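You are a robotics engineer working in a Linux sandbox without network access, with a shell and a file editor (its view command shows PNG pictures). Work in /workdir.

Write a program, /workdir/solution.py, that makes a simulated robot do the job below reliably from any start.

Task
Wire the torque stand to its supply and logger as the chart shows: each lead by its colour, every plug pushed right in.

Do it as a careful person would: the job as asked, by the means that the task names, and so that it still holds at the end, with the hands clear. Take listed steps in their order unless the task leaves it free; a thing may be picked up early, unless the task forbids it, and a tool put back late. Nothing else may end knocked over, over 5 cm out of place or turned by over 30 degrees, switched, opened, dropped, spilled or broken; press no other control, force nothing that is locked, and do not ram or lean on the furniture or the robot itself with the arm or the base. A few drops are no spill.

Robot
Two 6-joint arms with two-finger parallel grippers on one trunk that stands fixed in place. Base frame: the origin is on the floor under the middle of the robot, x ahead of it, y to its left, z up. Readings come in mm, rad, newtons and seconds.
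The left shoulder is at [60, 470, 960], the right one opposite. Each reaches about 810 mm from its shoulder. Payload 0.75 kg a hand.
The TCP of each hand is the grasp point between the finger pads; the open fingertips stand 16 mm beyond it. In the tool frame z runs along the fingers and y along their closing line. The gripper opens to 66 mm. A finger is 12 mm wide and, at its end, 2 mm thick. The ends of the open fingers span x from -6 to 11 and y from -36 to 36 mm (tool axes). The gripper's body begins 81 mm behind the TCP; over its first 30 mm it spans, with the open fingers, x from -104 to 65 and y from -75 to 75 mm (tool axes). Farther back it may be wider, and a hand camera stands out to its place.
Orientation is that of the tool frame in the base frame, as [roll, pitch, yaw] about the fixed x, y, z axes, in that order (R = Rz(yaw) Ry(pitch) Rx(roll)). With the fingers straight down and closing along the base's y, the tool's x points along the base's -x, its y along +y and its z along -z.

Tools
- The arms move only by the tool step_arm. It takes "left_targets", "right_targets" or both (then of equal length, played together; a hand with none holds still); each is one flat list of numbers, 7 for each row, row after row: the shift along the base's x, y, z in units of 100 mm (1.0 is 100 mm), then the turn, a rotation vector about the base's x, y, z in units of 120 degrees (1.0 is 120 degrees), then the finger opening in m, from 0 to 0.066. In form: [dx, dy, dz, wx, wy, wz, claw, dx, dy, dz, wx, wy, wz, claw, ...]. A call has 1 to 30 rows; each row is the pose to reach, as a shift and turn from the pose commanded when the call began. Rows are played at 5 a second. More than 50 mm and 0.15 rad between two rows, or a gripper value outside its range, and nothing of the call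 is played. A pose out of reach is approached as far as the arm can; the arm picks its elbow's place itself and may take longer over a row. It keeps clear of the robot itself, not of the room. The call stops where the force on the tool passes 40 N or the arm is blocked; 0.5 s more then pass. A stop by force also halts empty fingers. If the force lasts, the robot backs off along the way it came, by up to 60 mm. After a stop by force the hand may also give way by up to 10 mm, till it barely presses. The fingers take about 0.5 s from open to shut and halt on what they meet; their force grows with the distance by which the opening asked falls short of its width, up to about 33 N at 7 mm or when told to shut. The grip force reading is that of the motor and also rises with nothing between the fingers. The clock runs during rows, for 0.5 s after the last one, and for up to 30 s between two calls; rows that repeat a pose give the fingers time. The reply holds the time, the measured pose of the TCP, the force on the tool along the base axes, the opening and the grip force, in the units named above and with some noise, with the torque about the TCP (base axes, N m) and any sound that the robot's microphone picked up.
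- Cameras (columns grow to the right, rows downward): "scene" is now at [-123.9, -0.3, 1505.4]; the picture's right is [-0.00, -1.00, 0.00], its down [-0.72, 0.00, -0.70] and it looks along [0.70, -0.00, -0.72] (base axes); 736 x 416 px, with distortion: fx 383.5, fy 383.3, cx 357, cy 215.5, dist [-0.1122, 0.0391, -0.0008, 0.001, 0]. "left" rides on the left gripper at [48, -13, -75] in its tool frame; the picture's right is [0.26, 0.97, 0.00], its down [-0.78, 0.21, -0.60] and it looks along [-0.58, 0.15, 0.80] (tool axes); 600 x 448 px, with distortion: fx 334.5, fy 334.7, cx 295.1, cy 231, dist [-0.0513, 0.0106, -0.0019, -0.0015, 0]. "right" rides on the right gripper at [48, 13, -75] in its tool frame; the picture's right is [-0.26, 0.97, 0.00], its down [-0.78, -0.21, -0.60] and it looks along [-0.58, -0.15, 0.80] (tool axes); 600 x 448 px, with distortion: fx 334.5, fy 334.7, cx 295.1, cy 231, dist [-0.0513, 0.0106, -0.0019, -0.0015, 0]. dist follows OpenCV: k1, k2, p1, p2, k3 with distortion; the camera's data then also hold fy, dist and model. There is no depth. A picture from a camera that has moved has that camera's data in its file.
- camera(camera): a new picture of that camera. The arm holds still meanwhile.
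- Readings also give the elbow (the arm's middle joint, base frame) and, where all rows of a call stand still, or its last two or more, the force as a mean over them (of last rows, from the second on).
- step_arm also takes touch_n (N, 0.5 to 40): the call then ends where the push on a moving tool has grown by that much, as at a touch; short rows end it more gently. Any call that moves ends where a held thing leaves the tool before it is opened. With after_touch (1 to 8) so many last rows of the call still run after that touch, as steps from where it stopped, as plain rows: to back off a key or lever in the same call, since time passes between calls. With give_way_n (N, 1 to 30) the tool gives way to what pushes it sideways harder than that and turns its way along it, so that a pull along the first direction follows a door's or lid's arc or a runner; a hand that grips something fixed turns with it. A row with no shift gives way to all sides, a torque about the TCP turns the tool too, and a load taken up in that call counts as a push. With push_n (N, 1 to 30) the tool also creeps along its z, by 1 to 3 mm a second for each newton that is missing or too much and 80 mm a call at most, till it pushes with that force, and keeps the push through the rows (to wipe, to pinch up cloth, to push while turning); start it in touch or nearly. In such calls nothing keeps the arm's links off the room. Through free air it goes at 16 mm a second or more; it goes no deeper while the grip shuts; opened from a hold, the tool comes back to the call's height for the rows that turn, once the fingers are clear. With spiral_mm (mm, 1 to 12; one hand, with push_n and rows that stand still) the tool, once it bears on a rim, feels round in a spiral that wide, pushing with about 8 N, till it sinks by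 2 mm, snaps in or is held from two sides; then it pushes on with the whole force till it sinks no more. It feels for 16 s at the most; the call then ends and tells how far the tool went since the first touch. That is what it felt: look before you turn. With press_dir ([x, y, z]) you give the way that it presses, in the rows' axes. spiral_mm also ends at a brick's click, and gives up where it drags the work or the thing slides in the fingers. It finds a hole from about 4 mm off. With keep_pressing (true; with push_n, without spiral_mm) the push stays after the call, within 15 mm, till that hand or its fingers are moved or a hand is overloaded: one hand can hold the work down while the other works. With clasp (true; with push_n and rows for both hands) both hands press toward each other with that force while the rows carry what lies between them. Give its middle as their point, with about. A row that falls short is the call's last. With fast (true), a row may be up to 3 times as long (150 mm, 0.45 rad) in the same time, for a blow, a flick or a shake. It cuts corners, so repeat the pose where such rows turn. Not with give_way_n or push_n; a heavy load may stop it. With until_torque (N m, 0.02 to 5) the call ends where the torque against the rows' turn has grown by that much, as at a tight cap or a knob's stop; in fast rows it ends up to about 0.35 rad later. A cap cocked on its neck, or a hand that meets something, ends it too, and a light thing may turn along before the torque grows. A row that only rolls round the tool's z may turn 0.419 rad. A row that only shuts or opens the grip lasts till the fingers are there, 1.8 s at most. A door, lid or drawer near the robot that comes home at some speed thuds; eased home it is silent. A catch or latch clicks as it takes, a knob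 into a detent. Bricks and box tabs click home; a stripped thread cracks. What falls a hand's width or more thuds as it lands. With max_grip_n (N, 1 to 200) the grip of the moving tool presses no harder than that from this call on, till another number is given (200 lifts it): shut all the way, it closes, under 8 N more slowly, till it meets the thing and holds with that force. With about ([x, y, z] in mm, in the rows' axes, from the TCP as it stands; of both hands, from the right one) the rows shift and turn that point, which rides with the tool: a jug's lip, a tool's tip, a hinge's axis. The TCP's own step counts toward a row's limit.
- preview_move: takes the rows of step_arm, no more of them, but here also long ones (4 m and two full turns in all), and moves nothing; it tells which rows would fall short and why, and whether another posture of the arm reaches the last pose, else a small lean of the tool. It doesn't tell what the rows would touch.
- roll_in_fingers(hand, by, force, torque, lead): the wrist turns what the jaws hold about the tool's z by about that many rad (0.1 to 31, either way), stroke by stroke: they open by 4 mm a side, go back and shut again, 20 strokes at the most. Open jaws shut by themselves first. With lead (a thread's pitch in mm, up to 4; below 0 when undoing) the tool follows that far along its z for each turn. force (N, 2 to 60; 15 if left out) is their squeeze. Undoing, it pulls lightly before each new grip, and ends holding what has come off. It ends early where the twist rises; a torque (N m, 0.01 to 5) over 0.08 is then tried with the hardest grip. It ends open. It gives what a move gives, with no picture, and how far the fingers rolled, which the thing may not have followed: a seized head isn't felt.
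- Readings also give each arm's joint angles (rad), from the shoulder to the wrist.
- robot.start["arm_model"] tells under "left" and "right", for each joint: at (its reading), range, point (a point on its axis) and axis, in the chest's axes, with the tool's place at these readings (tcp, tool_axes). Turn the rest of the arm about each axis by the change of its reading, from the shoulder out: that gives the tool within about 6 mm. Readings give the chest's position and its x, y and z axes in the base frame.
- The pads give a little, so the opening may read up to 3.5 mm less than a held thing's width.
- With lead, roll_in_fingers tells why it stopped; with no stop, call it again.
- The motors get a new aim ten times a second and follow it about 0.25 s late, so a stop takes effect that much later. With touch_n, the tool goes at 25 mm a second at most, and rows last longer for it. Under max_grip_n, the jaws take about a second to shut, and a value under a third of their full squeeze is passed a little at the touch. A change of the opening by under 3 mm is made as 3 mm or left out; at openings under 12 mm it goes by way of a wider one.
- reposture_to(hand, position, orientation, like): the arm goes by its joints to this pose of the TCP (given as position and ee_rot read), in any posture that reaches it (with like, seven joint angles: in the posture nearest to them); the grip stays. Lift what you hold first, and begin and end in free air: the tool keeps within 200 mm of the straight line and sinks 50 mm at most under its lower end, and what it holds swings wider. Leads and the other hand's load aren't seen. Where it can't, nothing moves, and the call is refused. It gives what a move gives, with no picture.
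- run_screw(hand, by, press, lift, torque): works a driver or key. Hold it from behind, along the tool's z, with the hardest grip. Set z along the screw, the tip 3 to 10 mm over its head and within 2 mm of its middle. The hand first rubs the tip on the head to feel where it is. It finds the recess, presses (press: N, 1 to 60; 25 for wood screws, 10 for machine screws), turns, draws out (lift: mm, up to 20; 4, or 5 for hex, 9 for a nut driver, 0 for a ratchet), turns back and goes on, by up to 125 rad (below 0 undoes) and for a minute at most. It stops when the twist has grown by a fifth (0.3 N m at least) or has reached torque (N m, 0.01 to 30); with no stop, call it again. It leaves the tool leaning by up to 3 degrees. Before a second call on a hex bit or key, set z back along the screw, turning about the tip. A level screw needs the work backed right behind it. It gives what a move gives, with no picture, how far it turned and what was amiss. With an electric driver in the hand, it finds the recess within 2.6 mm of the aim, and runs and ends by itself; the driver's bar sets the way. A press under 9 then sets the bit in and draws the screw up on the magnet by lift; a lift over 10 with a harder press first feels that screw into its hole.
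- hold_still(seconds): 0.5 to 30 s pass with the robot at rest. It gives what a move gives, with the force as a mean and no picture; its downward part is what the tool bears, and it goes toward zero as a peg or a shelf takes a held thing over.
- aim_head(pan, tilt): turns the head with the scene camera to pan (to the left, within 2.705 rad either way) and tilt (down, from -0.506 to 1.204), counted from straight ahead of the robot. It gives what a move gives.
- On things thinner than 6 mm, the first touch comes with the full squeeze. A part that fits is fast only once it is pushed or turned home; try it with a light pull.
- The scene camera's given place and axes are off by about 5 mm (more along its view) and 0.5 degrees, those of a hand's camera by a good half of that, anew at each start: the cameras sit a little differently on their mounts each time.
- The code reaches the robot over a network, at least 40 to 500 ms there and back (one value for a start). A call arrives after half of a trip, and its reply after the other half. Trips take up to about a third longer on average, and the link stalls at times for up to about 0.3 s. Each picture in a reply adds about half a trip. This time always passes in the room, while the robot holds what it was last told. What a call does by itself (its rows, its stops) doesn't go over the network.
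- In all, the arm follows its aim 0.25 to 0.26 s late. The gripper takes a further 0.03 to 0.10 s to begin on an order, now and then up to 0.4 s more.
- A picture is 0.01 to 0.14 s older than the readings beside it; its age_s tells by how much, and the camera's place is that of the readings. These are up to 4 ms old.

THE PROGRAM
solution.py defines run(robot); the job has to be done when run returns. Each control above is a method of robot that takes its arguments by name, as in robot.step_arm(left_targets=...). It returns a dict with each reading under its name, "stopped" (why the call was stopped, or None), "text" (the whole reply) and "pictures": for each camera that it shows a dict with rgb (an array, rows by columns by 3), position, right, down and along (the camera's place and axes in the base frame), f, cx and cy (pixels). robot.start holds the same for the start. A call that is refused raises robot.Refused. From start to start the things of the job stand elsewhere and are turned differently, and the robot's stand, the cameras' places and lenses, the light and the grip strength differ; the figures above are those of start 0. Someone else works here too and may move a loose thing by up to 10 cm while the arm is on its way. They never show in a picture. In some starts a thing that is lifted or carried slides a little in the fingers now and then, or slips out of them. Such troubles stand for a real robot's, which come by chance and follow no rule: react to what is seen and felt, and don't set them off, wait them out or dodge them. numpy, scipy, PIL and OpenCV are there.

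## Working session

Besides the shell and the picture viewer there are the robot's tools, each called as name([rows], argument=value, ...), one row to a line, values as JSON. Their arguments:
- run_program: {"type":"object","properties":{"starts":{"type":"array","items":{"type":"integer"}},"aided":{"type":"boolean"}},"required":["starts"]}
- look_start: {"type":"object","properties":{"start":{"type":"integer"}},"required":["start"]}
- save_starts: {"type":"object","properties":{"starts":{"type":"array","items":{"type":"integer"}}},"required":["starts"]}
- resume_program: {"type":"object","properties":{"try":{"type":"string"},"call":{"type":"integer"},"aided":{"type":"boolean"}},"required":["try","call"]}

Start 0 reads:
time: 0.0
left_position: [310.1, 172.3, 1110.6]
left_ee_rot: [3.135, -0.007, 3.14]
left_ft_force: [-0.7, -0.6, -0.3]
left_ft_torque: [-0.01, 0.01, -0.04]
left_width: 66.0
left_grasp_force: 0.1
left_joint angles: [0.871, 0.127, 0.0, 1.243, 0.002, 1.784, 0.869]
left_elbow: [122.1, 396.1, 1250.0]
right_position: [275.8, -89.6, 1084.6]
right_ee_rot: [-3.133, -0.004, -3.141]
right_ft_force: [0.1, -0.1, 0.3]
right_ft_torque: [0.0, 0.02, -0.01]
right_width: 66.0
right_grasp_force: 0.0
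right_joint angles: [1.054, 0.295, 0.0, 1.093, 0.0, 1.763, 1.054]
right_elbow: [131.0, -344.1, 1230.2]
chest position: [-0.0, -0.1, 960.1]
chest axes: [[1.0, 0.0, 0.0], [0.0, 1.0, 0.0], [0.0, 0.0, 1.0]]
head pan, tilt: [-0.003, 0.799]
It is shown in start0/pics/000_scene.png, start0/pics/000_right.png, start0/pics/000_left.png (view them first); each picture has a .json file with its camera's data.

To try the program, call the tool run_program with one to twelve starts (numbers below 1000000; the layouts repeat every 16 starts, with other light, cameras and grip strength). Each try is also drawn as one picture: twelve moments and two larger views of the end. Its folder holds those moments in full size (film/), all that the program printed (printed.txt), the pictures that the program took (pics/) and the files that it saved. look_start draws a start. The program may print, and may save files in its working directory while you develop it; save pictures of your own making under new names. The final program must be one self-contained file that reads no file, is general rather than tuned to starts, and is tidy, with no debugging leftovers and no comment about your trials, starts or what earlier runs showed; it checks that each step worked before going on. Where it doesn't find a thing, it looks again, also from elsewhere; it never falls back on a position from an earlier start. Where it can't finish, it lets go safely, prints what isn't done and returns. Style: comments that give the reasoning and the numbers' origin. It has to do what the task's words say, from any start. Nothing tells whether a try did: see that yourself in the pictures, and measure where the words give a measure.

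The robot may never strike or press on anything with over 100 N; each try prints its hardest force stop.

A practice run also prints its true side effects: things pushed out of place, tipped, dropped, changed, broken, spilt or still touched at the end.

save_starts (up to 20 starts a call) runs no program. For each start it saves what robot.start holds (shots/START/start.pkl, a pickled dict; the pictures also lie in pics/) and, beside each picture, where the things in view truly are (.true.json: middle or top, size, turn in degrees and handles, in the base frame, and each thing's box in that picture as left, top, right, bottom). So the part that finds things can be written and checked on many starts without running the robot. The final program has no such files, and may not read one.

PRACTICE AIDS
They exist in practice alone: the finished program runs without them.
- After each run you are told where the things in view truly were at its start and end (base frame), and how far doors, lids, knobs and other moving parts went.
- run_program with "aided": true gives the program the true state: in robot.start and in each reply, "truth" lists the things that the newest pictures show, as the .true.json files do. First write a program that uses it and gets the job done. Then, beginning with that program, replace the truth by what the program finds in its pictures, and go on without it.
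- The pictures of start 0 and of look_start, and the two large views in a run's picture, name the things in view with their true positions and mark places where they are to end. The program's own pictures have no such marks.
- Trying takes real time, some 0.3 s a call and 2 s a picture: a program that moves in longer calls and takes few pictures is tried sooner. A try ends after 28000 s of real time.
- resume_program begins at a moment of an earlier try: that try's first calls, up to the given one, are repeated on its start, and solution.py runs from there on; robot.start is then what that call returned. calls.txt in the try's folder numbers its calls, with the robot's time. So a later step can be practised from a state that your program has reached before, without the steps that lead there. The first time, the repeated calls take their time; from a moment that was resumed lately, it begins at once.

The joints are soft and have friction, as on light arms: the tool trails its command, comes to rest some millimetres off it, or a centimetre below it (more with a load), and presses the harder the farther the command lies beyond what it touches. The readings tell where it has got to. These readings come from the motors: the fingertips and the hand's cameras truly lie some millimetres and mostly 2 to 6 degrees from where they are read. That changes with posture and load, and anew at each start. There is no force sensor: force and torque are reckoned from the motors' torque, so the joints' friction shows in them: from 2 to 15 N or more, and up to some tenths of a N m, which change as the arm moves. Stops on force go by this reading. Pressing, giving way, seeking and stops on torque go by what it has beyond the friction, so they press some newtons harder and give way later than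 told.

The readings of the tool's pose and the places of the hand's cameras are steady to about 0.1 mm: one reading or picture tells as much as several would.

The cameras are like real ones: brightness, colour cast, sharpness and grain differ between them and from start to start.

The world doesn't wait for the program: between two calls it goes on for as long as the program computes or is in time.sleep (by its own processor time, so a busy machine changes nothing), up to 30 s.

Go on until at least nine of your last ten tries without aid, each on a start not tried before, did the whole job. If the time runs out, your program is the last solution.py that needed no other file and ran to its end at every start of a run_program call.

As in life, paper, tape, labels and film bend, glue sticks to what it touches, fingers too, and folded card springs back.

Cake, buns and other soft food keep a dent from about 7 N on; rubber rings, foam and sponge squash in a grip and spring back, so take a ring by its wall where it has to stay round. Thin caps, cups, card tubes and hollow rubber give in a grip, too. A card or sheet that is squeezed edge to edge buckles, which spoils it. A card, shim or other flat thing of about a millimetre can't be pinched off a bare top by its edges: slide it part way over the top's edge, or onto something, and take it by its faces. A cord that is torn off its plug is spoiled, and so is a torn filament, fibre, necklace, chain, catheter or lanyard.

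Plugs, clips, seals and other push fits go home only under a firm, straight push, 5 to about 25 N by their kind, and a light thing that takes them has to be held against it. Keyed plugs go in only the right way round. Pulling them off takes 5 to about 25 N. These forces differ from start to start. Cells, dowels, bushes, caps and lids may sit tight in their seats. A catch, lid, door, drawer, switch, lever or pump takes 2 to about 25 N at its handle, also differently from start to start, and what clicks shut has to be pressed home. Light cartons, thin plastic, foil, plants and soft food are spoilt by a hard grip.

```bash
cd /workdir; ls -laR . | head -50; cat start0/pics/*.json; nproc; free -g; python3 -c "import numpy, scipy, cv2, PIL; print(numpy.__version__, scipy.__version__, cv2.__version__, PIL.__version__)"; python3 --version; pip list 2>/dev/null
```

```text
.:
total 16
drwxr-xr-x  4 agent agent 4096 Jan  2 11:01 .
drwxr-xr-x 22 root  root  4096 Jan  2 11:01 ..
drwxr-xr-x  2 agent agent 4096 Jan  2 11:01 pics
drwxr-xr-x  3 agent agent 4096 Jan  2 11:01 start0

./pics:
total 8
drwxr-xr-x 2 agent agent 4096 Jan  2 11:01 .
drwxr-xr-x 4 agent agent 4096 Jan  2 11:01 ..

./start0:
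total 12
drwxr-xr-x 3 agent agent 4096 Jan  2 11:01 .
drwxr-xr-x 4 agent agent 4096 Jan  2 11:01 ..
drwxr-xr-x 2 agent agent 4096 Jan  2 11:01 pics

./start0/pics:
total 1112
drwxr-xr-x 2 agent agent   4096 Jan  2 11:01 .
drwxr-xr-x 3 agent agent   4096 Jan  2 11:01 ..
-rw-r--r-- 1 agent agent    275 Jan  1  1970 000_left.json
-rw-r--r-- 1 agent agent 364825 Jan  1  1970 000_left.png
-rw-r--r-- 1 agent agent    277 Jan  1  1970 000_right.json
-rw-r--r-- 1 agent agent 346107 Jan  1  1970 000_right.png
-rw-r--r-- 1 agent agent    272 Jan  1  1970 000_scene.json
-rw-r--r-- 1 agent agent 400999 Jan  1  1970 000_scene.png
{"position": [261.9, 158.7, 1184.1], "right": [-0.2558, 0.9667, 0.0087], "down": [0.7805, 0.2013, 0.592], "along": [0.5705, 0.1581, -0.8059], "f": 334.5, "cx": 295.1, "cy": 231.0, "fy": 334.7, "dist": [-0.0513, 0.0106, -0.0019, -0.0015, 0], "model": "radial", "age_s": 0.037}{"position": [227.7, -76.8, 1159.3], "right": [0.2555, 0.9668, -0.0097], "down": [0.7785, -0.1998, 0.595], "along": [0.5733, -0.1596, -0.8037], "f": 334.5, "cx": 295.1, "cy": 231.0, "fy": 334.7, "dist": [-0.0513, 0.0106, -0.0019, -0.0015, 0], "model": "radial", "age_s": 0.045}{"position": [-123.9, -0.3, 1505.4], "right": [-0.0041, -1.0, 0.0], "down": [-0.7165, 0.0029, -0.6976], "along": [0.6976, -0.0029, -0.7165], "f": 383.5, "cx": 357.0, "cy": 215.5, "fy": 383.3, "dist": [-0.1122, 0.0391, -0.0008, 0.001, 0], "model": "radial", "age_s": 0.029}2
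               total        used        free      shared  buff/cache   available
Mem:               3           0           3           0           0           3
Swap:              0           0           0
2.3.5 1.16.1 4.12.0 12.3.0
Python 3.13.15
```

View /workdir/start0/pics/000_scene.png

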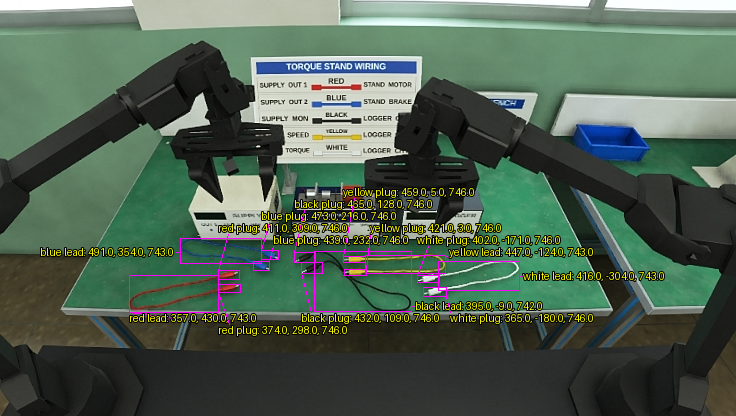

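View /workdir/start0/pics/000_right.png

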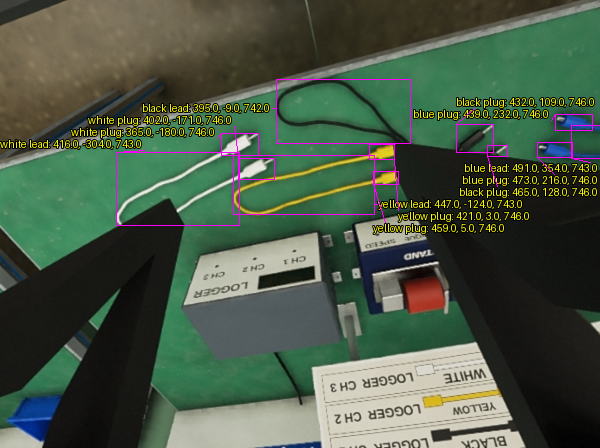

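View /workdir/start0/pics/000_left.png

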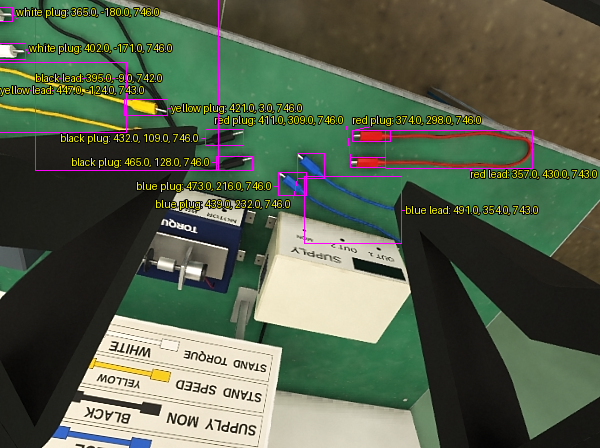

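save_starts(starts=[0,1,2,3,4,5,6,7,8,9,10,11,12,13,14,15])

```text
shots/0: start.pkl, pics/000_scene.true.json, pics/000_right.true.json, pics/000_left.true.json
shots/1: start.pkl, pics/000_scene.true.json, pics/000_right.true.json, pics/000_left.true.json
shots/2: start.pkl, pics/000_scene.true.json, pics/000_right.true.json, pics/000_left.true.json
shots/3: start.pkl, pics/000_scene.true.json, pics/000_right.true.json, pics/000_left.true.json
shots/4: start.pkl, pics/000_scene.true.json, pics/000_right.true.json, pics/000_left.true.json
shots/5: start.pkl, pics/000_scene.true.json, pics/000_right.true.json, pics/000_left.true.json
shots/6: start.pkl, pics/000_scene.true.json, pics/000_right.true.json, pics/000_left.true.json
shots/7: start.pkl, pics/000_scene.true.json, pics/000_right.true.json, pics/000_left.true.json
shots/8: start.pkl, pics/000_scene.true.json, pics/000_right.true.json, pics/000_left.true.json
shots/9: start.pkl, pics/000_scene.true.json, pics/000_right.true.json, pics/000_left.true.json
shots/10: start.pkl, pics/000_scene.true.json, pics/000_right.true.json, pics/000_left.true.json
shots/11: start.pkl, pics/000_scene.true.json, pics/000_right.true.json, pics/000_left.true.json
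shots/12: start.pkl, pics/000_scene.true.json, pics/000_right.true.json, pics/000_left.true.json
shots/13: start.pkl, pics/000_scene.true.json, pics/000_right.true.json, pics/000_left.true.json
shots/14: start.pkl, pics/000_scene.true.json, pics/000_right.true.json, pics/000_left.true.json
shots/15: start.pkl, pics/000_scene.true.json, pics/000_right.true.json, pics/000_left.true.json
```

look_start(start=1)

```text
time: 0.0
left_position: [262.1, 123.9, 1099.8]
left_ee_rot: [3.133, -0.007, -3.141]
left_ft_force: [1.4, 0.3, -0.4]
left_ft_torque: [0.0, -0.02, 0.0]
left_width: 66.0
left_grasp_force: 0.0
left_joint angles: [1.042, 0.164, 0.0, 1.229, 0.002, 1.761, 1.04]
left_elbow: [114.0, 377.1, 1245.9]
right_position: [311.7, -168.6, 1088.0]
right_ee_rot: [-3.131, -0.009, -3.142]
right_ft_force: [-0.6, 0.8, -0.1]
right_ft_torque: [0.0, 0.01, -0.01]
right_width: 66.0
right_grasp_force: 0.0
right_joint angles: [0.874, 0.129, 0.0, 1.316, 0.0, 1.71, 0.873]
right_elbow: [122.9, -394.8, 1250.1]
chest position: [0.0, 0.1, 960.0]
chest axes: [[1.0, 0.0, 0.0], [0.0, 1.0, 0.0], [0.0, 0.0, 1.0]]
head pan, tilt: [0.042, 0.906]
pictures: runs/002_start1/pics/000_scene.png, runs/002_start1/pics/000_right.png, runs/002_start1/pics/000_left.png
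```

```bash
cd /workdir; ls -R shots/0 runs; cat shots/0/pics/000_scene.true.json; echo; python3 -c "
import pickle
d=pickle.load(open('shots/0/start.pkl','rb'))
for k,v in d.items():
    if k=='pictures':
        for c,p in v.items(): print(c,{a:(b if a!='rgb' else b.shape) for a,b in p.items()})
    else: print(k,repr(v))
"
```

```text
runs:
002_start1

runs/002_start1:
pics

runs/002_start1/pics:
000_left.json
000_left.png
000_right.json
000_right.png
000_scene.json
000_scene.png

shots/0:
pics
start.pkl

shots/0/pics:
000_left.json
000_left.png
000_left.true.json
000_right.json
000_right.png
000_right.true.json
000_scene.json
000_scene.png
000_scene.true.json
{"time_s": 0.0, "things": [{"name": "red lead", "centre": [357.0, 430.0, 743.0], "corners": [[344.0, 526.0, 742.0], [317.0, 518.0, 742.0], [368.0, 320.0, 746.0], [405.0, 331.0, 746.0]], "top_z": 746.0, "box": [129, 275, 218, 312]}, {"name": "red plug", "centre": [374.0, 298.0, 746.0], "size": [13.0, 13.0, 50.0], "yaw": 16.0, "tilt": 90, "foot_top_z": [740.0, 753.0], "box": [218, 284, 240, 292]}, {"name": "red plug", "centre": [411.0, 309.0, 746.0], "size": [13.0, 13.0, 50.0], "yaw": 16.0, "tilt": 90, "foot_top_z": [740.0, 753.0], "box": [218, 270, 239, 279]}, {"name": "blue lead", "centre": [491.0, 354.0, 743.0], "corners": [[495.0, 455.0, 742.0], [449.0, 253.0, 746.0], [483.0, 236.0, 746.0], [521.0, 451.0, 742.0]], "top_z": 746.0, "box": [180, 238, 261, 263]}, {"name": "blue plug", "centre": [439.0, 232.0, 746.0], "size": [13.0, 13.0, 50.0], "yaw": -26.0, "tilt": 90, "foot_top_z": [740.0, 753.0], "box": [253, 261, 269, 270]}, {"name": "blue plug", "centre": [473.0, 216.0, 746.0], "size": [13.0, 13.0, 50.0], "yaw": -26.0, "tilt": 90, "foot_top_z": [740.0, 753.0], "box": [261, 250, 278, 259]}, {"name": "black lead",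 "centre": [395.0, -9.0, 742.0], "corners": [[478.0, 107.0, 746.0], [319.0, -101.0, 742.0], [342.0, -123.0, 742.0], [485.0, 90.0, 745.0]], "top_z": 746.0, "box": [314, 251, 411, 311]}, {"name": "black plug", "centre": [432.0, 109.0, 746.0], "size": [13.0, 13.0, 54.0], "yaw": 32.0, "tilt": 90, "foot_top_z": [740.0, 753.0], "box": [301, 262, 322, 273]}, {"name": "black plug", "centre": [465.0, 128.0, 746.0], "size": [13.0, 13.0, 54.0], "yaw": 32.0, "tilt": 90, "foot_top_z": [740.0, 753.0], "box": [294, 252, 315, 262]}, {"name": "yellow lead", "centre": [447.0, -124.0, 743.0], "corners": [[461.0, -20.0, 746.0], [423.0, -22.0, 746.0], [436.0, -213.0, 742.0], [467.0, -206.0, 742.0]], "top_z": 746.0, "box": [365, 255, 445, 273]}, {"name": "yellow plug", "centre": [421.0, 3.0, 746.0], "size": [13.0, 13.0, 54.0], "yaw": 3.0, "tilt": 90, "foot_top_z": [740.0, 753.0], "box": [344, 269, 366, 275]}, {"name": "yellow plug", "centre": [459.0, 5.0, 746.0], "size": [13.0, 13.0, 54.0], "yaw": 3.0, "tilt": 90, "foot_top_z": [740.0, 753.0], "box": [343, 256, 365, 262]}, {"name": "white lead", "centre": [416.0, -304.0, 743.0], "corners": [[408.0, -195.0, 746.0], [371.0, -204.0, 746.0], [428.0, -398.0, 742.0], [451.0, -392.0, 742.0]], "top_z": 746.0, "box": [438, 261, 519, 290]}, {"name": "white plug", "centre": [365.0, -180.0, 746.0], "size": [13.0, 13.0, 54.0], "yaw": 14.0, "tilt": 90, "foot_top_z": [740.0, 753.0], "box": [423, 287, 446, 296]}, {"name": "white plug", "centre": [402.0, -171.0, 746.0], "size": [13.0, 13.0, 54.0], "yaw": 14.0, "tilt": 90, "foot_top_z": [740.0, 753.0], "box": [417, 275, 439, 282]}]}
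stopped None
text 'time: 0.0\nleft_position: [310.1, 172.3, 1110.6]\nleft_ee_rot: [3.135, -0.007, 3.14]\nleft_ft_force: [-0.7, -0.6, -0.3]\nleft_ft_torque: [-0.01, 0.01, -0.04]\nleft_width: 66.0\nleft_grasp_force: 0.1\nleft_joint angles: [0.871, 0.127, 0.0, 1.243, 0.002, 1.784, 0.869]\nleft_elbow: [122.1, 396.1, 1250.0]\nright_position: [275.8, -89.6, 1084.6]\nright_ee_rot: [-3.133, -0.004, -3.141]\nright_ft_force: [0.1, -0.1, 0.3]\nright_ft_torque: [0.0, 0.02, -0.01]\nright_width: 66.0\nright_grasp_force: 0.0\nright_joint angles: [1.054, 0.295, 0.0, 1.093, 0.0, 1.763, 1.054]\nright_elbow: [131.0, -344.1, 1230.2]\nchest position: [-0.0, -0.1, 960.1]\nchest axes: [[1.0, 0.0, 0.0], [0.0, 1.0, 0.0], [0.0, 0.0, 1.0]]\nhead pan, tilt: [-0.003, 0.799]'
time 0.0
left_position [310.1, 172.3, 1110.6]
left_ee_rot [3.135, -0.007, 3.14]
left_ft_force [-0.7, -0.6, -0.3]
left_ft_torque [-0.01, 0.01, -0.04]
left_width 66.0
left_grasp_force 0.1
left_joint angles [0.871, 0.127, 0.0, 1.243, 0.002, 1.784, 0.869]
left_elbow [122.1, 396.1, 1250.0]
right_position [275.8, -89.6, 1084.6]
right_ee_rot [-3.133, -0.004, -3.141]
right_ft_force [0.1, -0.1, 0.3]
right_ft_torque [0.0, 0.02, -0.01]
right_width 66.0
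right_grasp_force 0.0
right_joint angles [1.054, 0.295, 0.0, 1.093, 0.0, 1.763, 1.054]
right_elbow [131.0, -344.1, 1230.2]
chest position [-0.0, -0.1, 960.1]
chest axes [[1.0, 0.0, 0.0], [0.0, 1.0, 0.0], [0.0, 0.0, 1.0]]
head pan, tilt [-0.003, 0.799]
scene {'position': array([-1.2390e+02, -3.0000e-01,  1.5054e+03]), 'right': array([-0.0041, -1.    ,  0.    ]), 'down': array([-0.7165,  0.0029, -0.6976]), 'along': array([ 0.6976, -0.0029, -0.7165]), 'f': 383.5, 'cx': 357.0, 'cy': 215.5, 'fy': 383.3, 'dist': array([-0.1122,  0.0391, -0.0008,  0.001 ,  0.    ]), 'model': 'radial', 'age_s': 0.029, 'rgb': (416, 736, 3)}
right {'position': array([ 227.7,  -76.8, 1159.3]), 'right': array([ 0.2555,  0.9668, -0.0097]), 'down': array([ 0.7785, -0.1998,  0.595 ]), 'along': array([ 0.5733, -0.1596, -0.8037]), 'f': 334.5, 'cx': 295.1, 'cy': 231.0, 'fy': 334.7, 'dist': array([-0.0513,  0.0106, -0.0019, -0.0015,  0.    ]), 'model': 'radial', 'age_s': 0.045, 'rgb': (448, 600, 3)}
left {'position': array([ 261.9,  158.7, 1184.1]), 'right': array([-0.2558,  0.9667,  0.0087]), 'down': array([0.7805, 0.2013, 0.592 ]), 'along': array([ 0.5705,  0.1581, -0.8059]), 'f': 334.5, 'cx': 295.1, 'cy': 231.0, 'fy': 334.7, 'dist': array([-0.0513,  0.0106, -0.0019, -0.0015,  0.    ]), 'model': 'radial', 'age_s': 0.037, 'rgb': (448, 600, 3)}
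arm_model {'left': {'at': [0.87162, 0.12654, 0.0, 1.24198, 0.00175, 1.7832, 0.8697], 'range': [[-3.05433, 3.05433], [-1.81514, 1.22173], [0.0, 0.0], [0.03491, 3.10669], [-3.05433, 3.05433], [-1.8326, 2.19911], [-3.05433, 3.05433]], 'point': [[60.0, 470.0, -48.1], [60.0, 470.0, 0.0], [60.0, 470.0, 0.0], [122.4, 395.8, 290.1], [248.5, 245.9, 330.3], [311.5, 170.9, 350.4], [310.7, 171.6, 245.6]], 'axis': [[0.0, 0.0, -1.0], [0.7654, 0.6436, 0.0], [0.0, 0.0, 0.0], [0.7654, 0.6436, 0.0], [-0.6305, 0.7497, -0.201], [0.7656, 0.6434, -0.0017], [0.0078, -0.0067, 0.9999]], 'slides': [False, False, False, False, False, False, False], 'tcp': [310.1, 172.2, 150.6], 'tool_axes': [[-1.0, 0.0013, 0.007], [0.0014, 1.0, 0.0067], [-0.007, 0.0067, -1.0]]}, 'right': {'at': [1.0547, 0.29531, 0.0, 1.09258, -0.00052, 1.76366, 1.05453], 'range': [[-3.05433, 3.05433], [-1.81514, 1.22173], [0.0, 0.0], [0.03491, 3.10669], [-3.05433, 3.05433], [-1.8326, 2.19911], [-3.05433, 3.05433]], 'point': [[60.0, -470.0, -48.0], [60.0, -470.0, 0.0], [60.0, -470.0, 0.0], [131.2, -344.5, 269.7], [228.2, -173.4, 306.0], [276.8, -87.9, 324.2], [276.3, -88.8, 219.5]], 'axis': [[0.0, 0.0, 1.0], [-0.8698, 0.4934, 0.0], [0.0, 0.0, 0.0], [-0.8698, 0.4934, 0.0], [0.4852, 0.8553, 0.1818], [-0.8697, 0.4935, -0.0005], [-0.0045, -0.0089, -1.0]], 'slides': [False, False, False, False, False, False, False], 'tcp': [275.9, -89.7, 124.5], 'tool_axes': [[-1.0, 0.0006, 0.0037], [0.0006, 1.0, -0.0089], [-0.0037, -0.0089, -1.0]]}}
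```

```bash
cd /workdir; mkdir -p tmp; python3 -c "
import pickle,cv2,numpy as np
for k in range(4):
    ims=[]
    for s in range(4*k,4*k+4):
        d=pickle.load(open(f'shots/{s}/start.pkl','rb'))
        ims.append(d['pictures']['scene']['rgb'][...,::-1])
    cv2.imwrite(f'tmp/m{k}.png',np.vstack([np.hstack(ims[:2]),np.hstack(ims[2:])]))
"
```

```text
(no output)
```

View /workdir/tmp/m0.png

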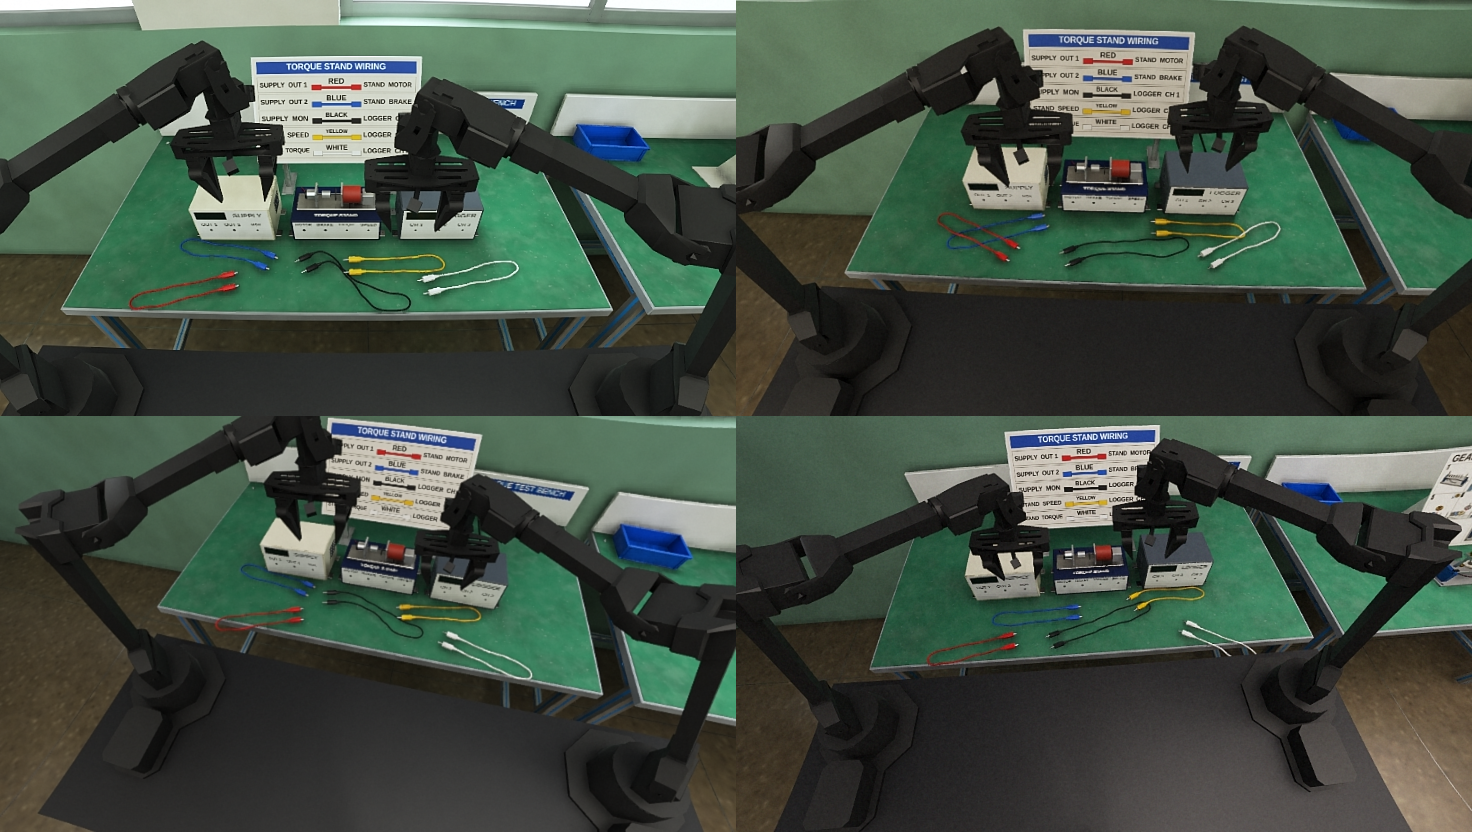

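View /workdir/tmp/m1.png

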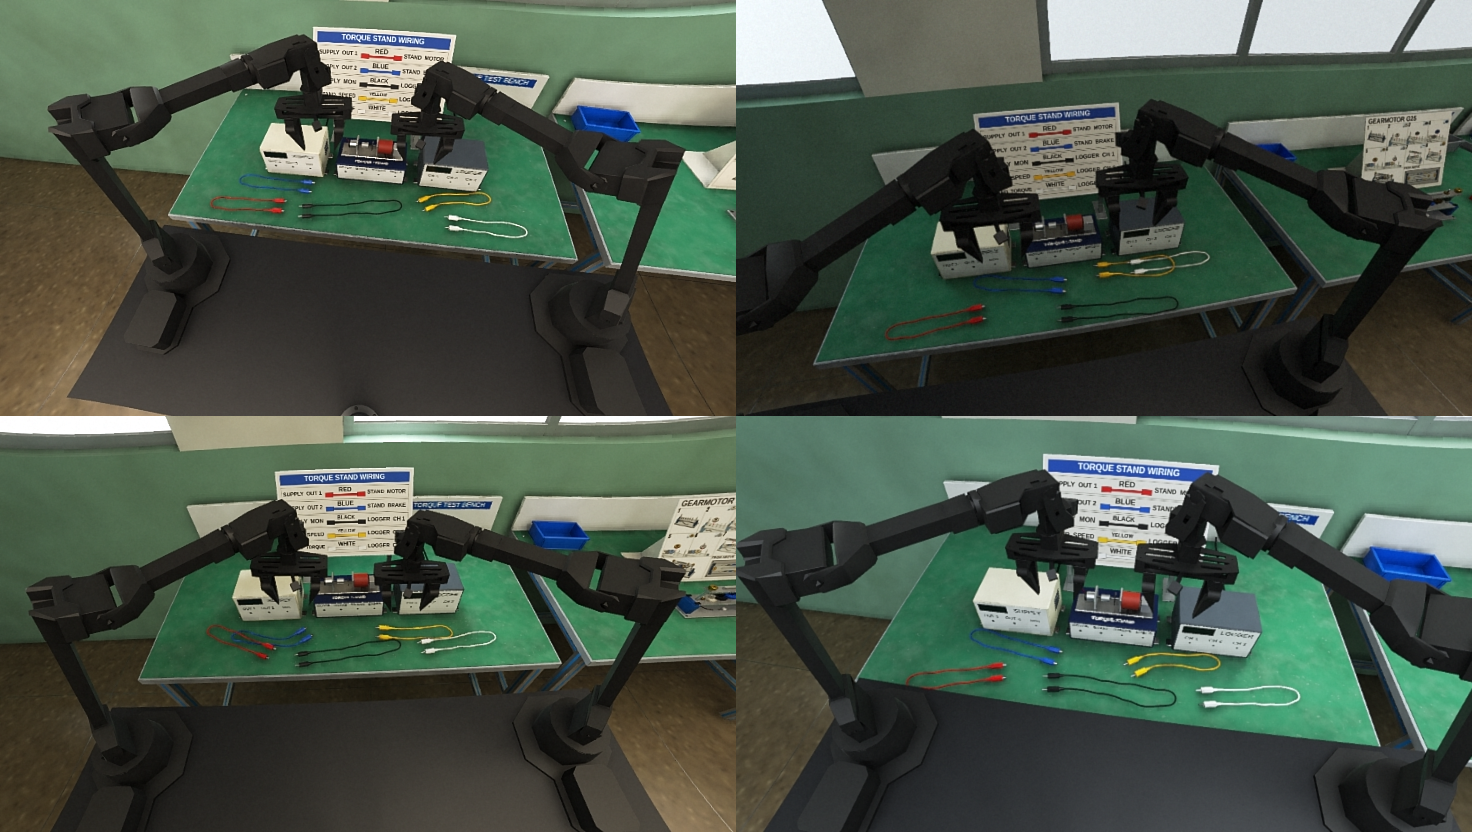

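View /workdir/tmp/m2.png

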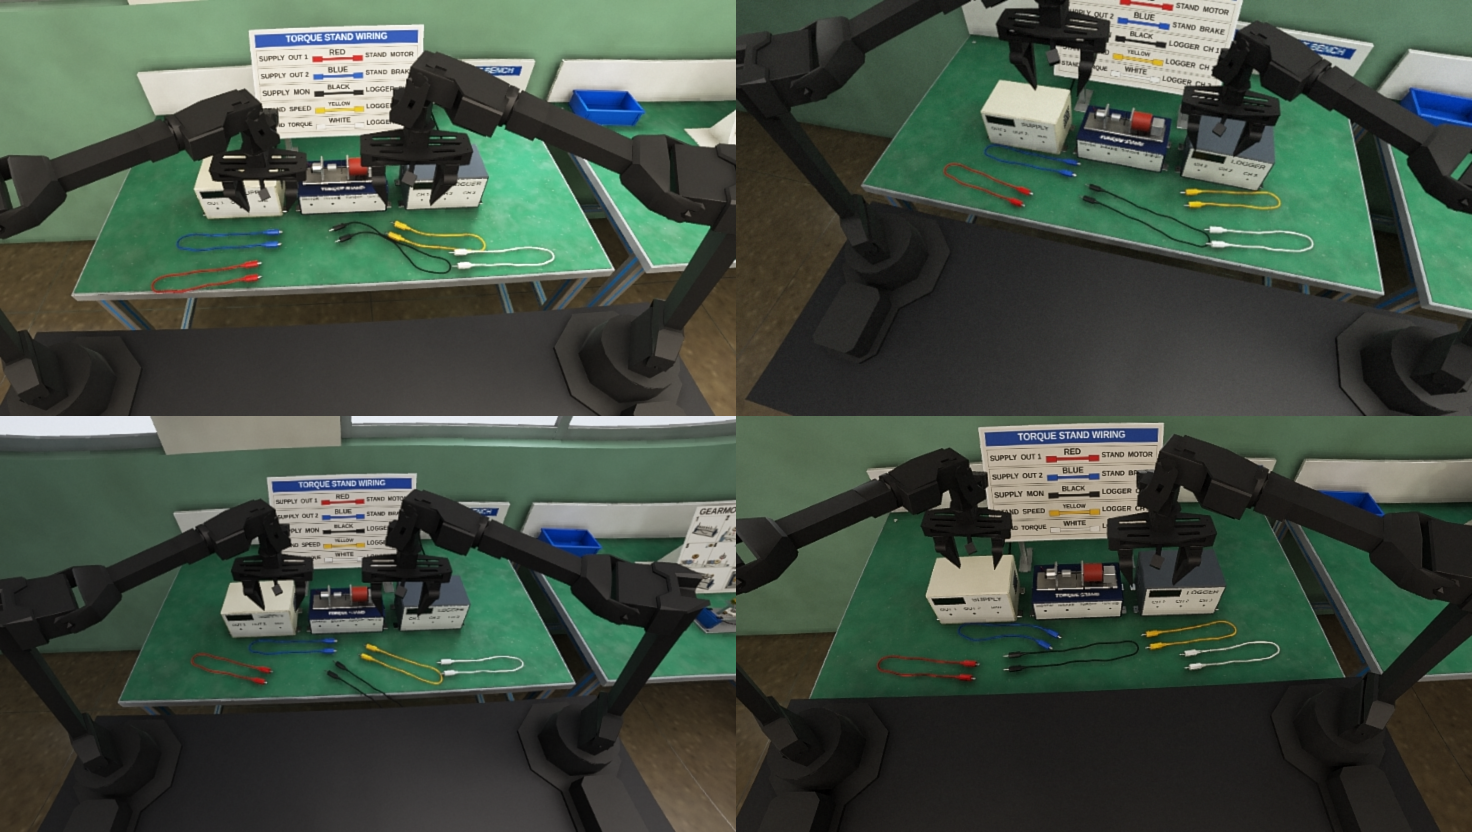

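View /workdir/tmp/m3.png

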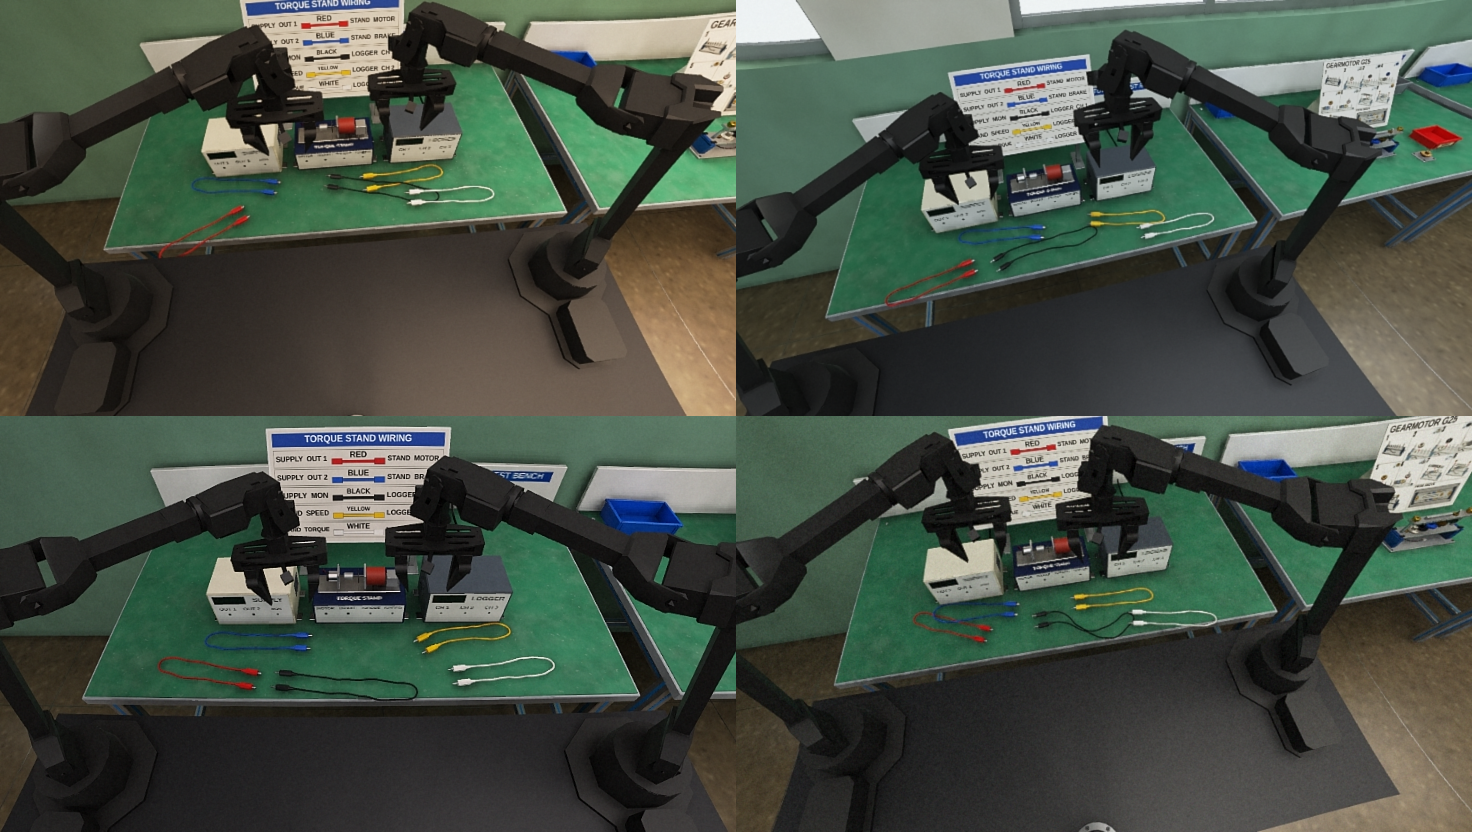

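```bash
cd /workdir; python3 -c "
import json,pickle
for s in range(16):
    d=json.load(open(f'shots/{s}/pics/000_scene.true.json'))
    st=pickle.load(open(f'shots/{s}/start.pkl','rb'))
    p=st['pictures']
    print(s,'head',st['head pan, tilt'],'chest',st['chest position'],p['scene']['position'],p['scene']['f'],p['left']['f'],p['right']['f'],p['left']['rgb'].shape)
    print('   ',' | '.join(f\"{t['name'][:3]} {t['centre'][0]:.0f},{t['centre'][1]:.0f},{t['centre'][2]:.0f} {t['yaw']:.0f} L{t['size'][2]:.0f}\" for t in d['things'] if 'plug' in t['name']))
    print('   ',[t['name'] for t in d['things'] if 'plug' not in t['name'] and 'lead' not in t['name']])
"
python3 -c "
import pickle,cv2,numpy as np
d=pickle.load(open('shots/0/start.pkl','rb'))
a=cv2.resize(d['pictures']['left']['rgb'][...,::-1],None,fx=2,fy=2,interpolation=cv2.INTER_CUBIC)
cv2.imwrite('tmp/a.png',a)
d=pickle.load(open('shots/14/start.pkl','rb'))
a=cv2.resize(d['pictures']['scene']['rgb'][0:300,140:580,::-1],None,fx=3,fy=3,interpolation=cv2.INTER_CUBIC)
cv2.imwrite('tmp/b.png',a)
"
```

```text
0 head [-0.003, 0.799] chest [-0.0, -0.1, 960.1] [-1.2390e+02 -3.0000e-01  1.5054e+03] 383.5 334.5 334.5 (448, 600, 3)
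    red 374,298,746 16 L50 | red 411,309,746 16 L50 | blu 439,232,746 -26 L50 | blu 473,216,746 -26 L50 | bla 432,109,746 32 L54 | bla 465,128,746 32 L54 | yel 421,3,746 3 L54 | yel 459,5,746 3 L54 | whi 365,-180,746 14 L54 | whi 402,-171,746 14 L54
    []
1 head [0.042, 0.906] chest [0.0, 0.1, 960.0] [-129.6    3.2 1496.8] 356.5 334.5 334.5 (448, 600, 3)
    red 323,248,747 -30 L50 | red 361,228,747 -30 L50 | blu 414,163,746 18 L50 | blu 451,178,746 13 L50 | bla 315,67,746 27 L54 | bla 349,84,746 27 L54 | yel 408,-150,746 2 L54 | yel 446,-150,746 -1 L54 | whi 320,-278,746 32 L54 | whi 353,-258,746 28 L54
    []
2 head [0.22, 0.984] chest [-0.0, 0.0, 960.0] [-136.2   15.8 1490.9] 320.8 334.5 334.5 (448, 600, 3)
    red 354,302,746 21 L50 | red 390,316,746 21 L50 | blu 456,318,746 -17 L50 | blu 493,307,746 -17 L50 | bla 441,220,746 16 L54 | bla 478,230,746 16 L54 | yel 435,-4,746 15 L54 | yel 471,6,746 15 L54 | whi 365,-127,746 -15 L54 | whi 402,-137,746 -15 L54
    []
3 head [-0.079, 1.004] chest [0.0, 0.3, 960.0] [-135.8   -5.5 1489.6] 309.6 334.5 334.5 (448, 600, 3)
    red 299,193,746 10 L50 | red 336,199,746 10 L50 | blu 383,8,746 1 L50 | blu 421,9,746 1 L50 | bla 295,57,746 19 L54 | bla 330,69,746 19 L54 | yel 407,-194,747 30 L54 | yel 448,-176,746 28 L54 | whi 301,-309,747 -33 L54 | whi 333,-330,746 -34 L54
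    []
4 head [0.131, 1.002] chest [0.0, -0.0, 960.0] [-136.1    9.3 1489.7] 282.8 334.5 334.5 (448, 600, 3)
    red 319,329,746 3 L50 | red 356,331,746 3 L50 | blu 405,258,746 -2 L50 | blu 443,256,746 -2 L50 | bla 310,231,746 12 L54 | bla 348,239,746 12 L54 | yel 388,-148,746 31 L54 | yel 420,-128,746 31 L54 | whi 322,-221,746 0 L54 | whi 360,-221,746 0 L54
    []
5 head [-0.183, 0.735] chest [0.0, 0.0, 960.1] [-122.2  -15.6 1510.9] 332.4 334.5 334.5 (448, 600, 3)
    red 372,200,746 6 L50 | red 409,204,746 6 L50 | blu 429,-16,746 -13 L50 | blu 466,-24,746 -13 L50 | bla 336,-30,746 -4 L54 | bla 374,-33,746 -4 L54 | yel 461,-154,746 -3 L54 | yel 499,-156,746 -3 L54 | whi 454,-257,746 1 L54 | whi 492,-256,746 1 L54
    []
6 head [-0.042, 0.911] chest [0.1, 0.0, 960.0] [-130.    -3.1 1496.4] 301.9 334.5 334.5 (448, 600, 3)
    red 379,269,746 -26 L50 | red 414,252,747 -26 L50 | blu 438,138,746 35 L50 | blu 469,159,746 35 L50 | bla 344,141,746 8 L54 | bla 382,147,746 8 L54 | yel 433,-103,746 -6 L54 | yel 471,-107,746 -6 L54 | whi 373,-238,746 8 L54 | whi 411,-232,746 8 L54
    []
7 head [0.155, 0.904] chest [-0.1, -0.2, 960.0] [-130.5   11.9 1497. ] 347.7 334.5 334.5 (448, 600, 3)
    red 272,319,746 16 L50 | red 309,329,746 16 L50 | blu 342,202,746 -10 L50 | blu 379,195,746 -10 L50 | bla 264,173,746 11 L54 | bla 302,181,746 11 L54 | yel 342,-33,746 35 L54 | yel 373,-11,746 35 L54 | whi 276,-202,746 9 L54 | whi 314,-196,746 9 L54
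    []
8 head [-0.042, 0.874] chest [-0.1, -0.3, 960.0] [-127.9   -3.2 1499.3] 383.6 334.5 334.5 (448, 600, 3)
    red 337,218,746 7 L50 | red 375,223,746 7 L50 | blu 430,180,746 0 L50 | blu 468,180,746 0 L50 | bla 440,0,746 22 L54 | bla 476,15,746 22 L54 | yel 440,-122,747 -30 L54 | yel 473,-140,746 -30 L54 | whi 344,-274,746 0 L54 | whi 382,-274,746 0 L54
    []
9 head [0.237, 1.014] chest [-0.2, 0.1, 959.9] [-138.4   16.6 1488.8] 367.0 334.5 334.5 (448, 600, 3)
    red 301,318,746 -11 L50 | red 338,310,746 -11 L50 | blu 416,222,746 -3 L50 | blu 453,219,746 -3 L50 | bla 350,149,746 -10 L54 | bla 388,143,746 -10 L54 | yel 394,-104,746 18 L54 | yel 430,-92,746 18 L54 | whi 298,-165,746 10 L54 | whi 335,-158,746 10 L54
    []
10 head [-0.045, 0.885] chest [0.0, 0.1, 960.0] [-128.5   -3.6 1498.4] 313.9 334.5 334.5 (448, 600, 3)
    red 313,248,746 -17 L50 | red 350,237,746 -17 L50 | blu 407,57,746 -2 L50 | blu 445,55,746 -2 L50 | bla 327,47,747 -35 L54 | bla 356,24,746 -40 L54 | yel 381,-51,746 -27 L54 | yel 415,-68,746 -27 L54 | whi 315,-280,746 1 L54 | whi 353,-279,746 1 L54
    []
11 head [-0.049, 0.977] chest [-0.1, -0.1, 960.1] [-134.1   -3.6 1491.4] 359.2 334.5 334.5 (448, 600, 3)
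    red 263,268,746 -7 L50 | red 301,263,746 -7 L50 | blu 347,85,746 -33 L50 | blu 379,65,746 -33 L50 | bla 283,154,746 6 L54 | bla 321,158,746 6 L54 | yel 330,-187,746 8 L54 | yel 368,-181,746 8 L54 | whi 268,-272,746 6 L54 | whi 306,-268,746 6 L54
    []
12 head [-0.089, 1.033] chest [-0.0, 0.1, 959.9] [-137.9   -6.2 1487.5] 320.3 334.5 334.5 (448, 600, 3)
    red 315,263,746 28 L50 | red 348,281,746 28 L50 | blu 400,194,746 -14 L50 | blu 437,185,746 -14 L50 | bla 402,13,746 -14 L54 | bla 439,3,746 -13 L54 | yel 386,-97,746 9 L54 | yel 431,-91,746 3 L54 | whi 327,-214,746 -1 L54 | whi 363,-215,747 -1 L54
    []
13 head [-0.255, 0.873] chest [0.0, 0.2, 960.0] [-130.2  -20.  1499.4] 309.0 334.5 334.5 (448, 600, 3)
    red 350,203,746 12 L50 | red 387,211,746 12 L50 | blu 428,3,746 -16 L50 | blu 465,-8,746 -16 L50 | bla 350,104,746 25 L54 | bla 384,120,746 25 L54 | yel 434,-183,746 -14 L54 | yel 471,-193,746 -14 L54 | whi 347,-329,746 0 L54 | whi 385,-328,746 0 L54
    []
14 head [0.002, 0.92] chest [-0.1, -0.1, 960.0] [-1.3050e+02  2.0000e-01  1.4958e+03] 387.1 334.5 334.5 (448, 600, 3)
    red 293,257,746 -11 L50 | red 331,250,746 -11 L50 | blu 397,141,746 -2 L50 | blu 435,140,746 -2 L50 | bla 289,175,746 -6 L54 | bla 327,171,746 -6 L54 | yel 393,-171,746 29 L54 | yel 426,-153,746 29 L54 | whi 300,-234,746 8 L54 | whi 337,-229,746 8 L54
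    []
15 head [-0.18, 1.042] chest [-0.0, -0.2, 959.9] [-139.3  -12.3 1486.9] 306.0 334.5 334.5 (448, 600, 3)
    red 327,233,746 -26 L50 | red 361,216,746 -26 L50 | blu 394,144,746 -12 L50 | blu 432,137,746 -12 L50 | bla 340,51,746 5 L54 | bla 378,54,746 5 L54 | yel 380,-64,746 -2 L54 | yel 418,-66,746 -2 L54 | whi 295,-215,746 -11 L54 | whi 332,-222,746 -11 L54
    []
```

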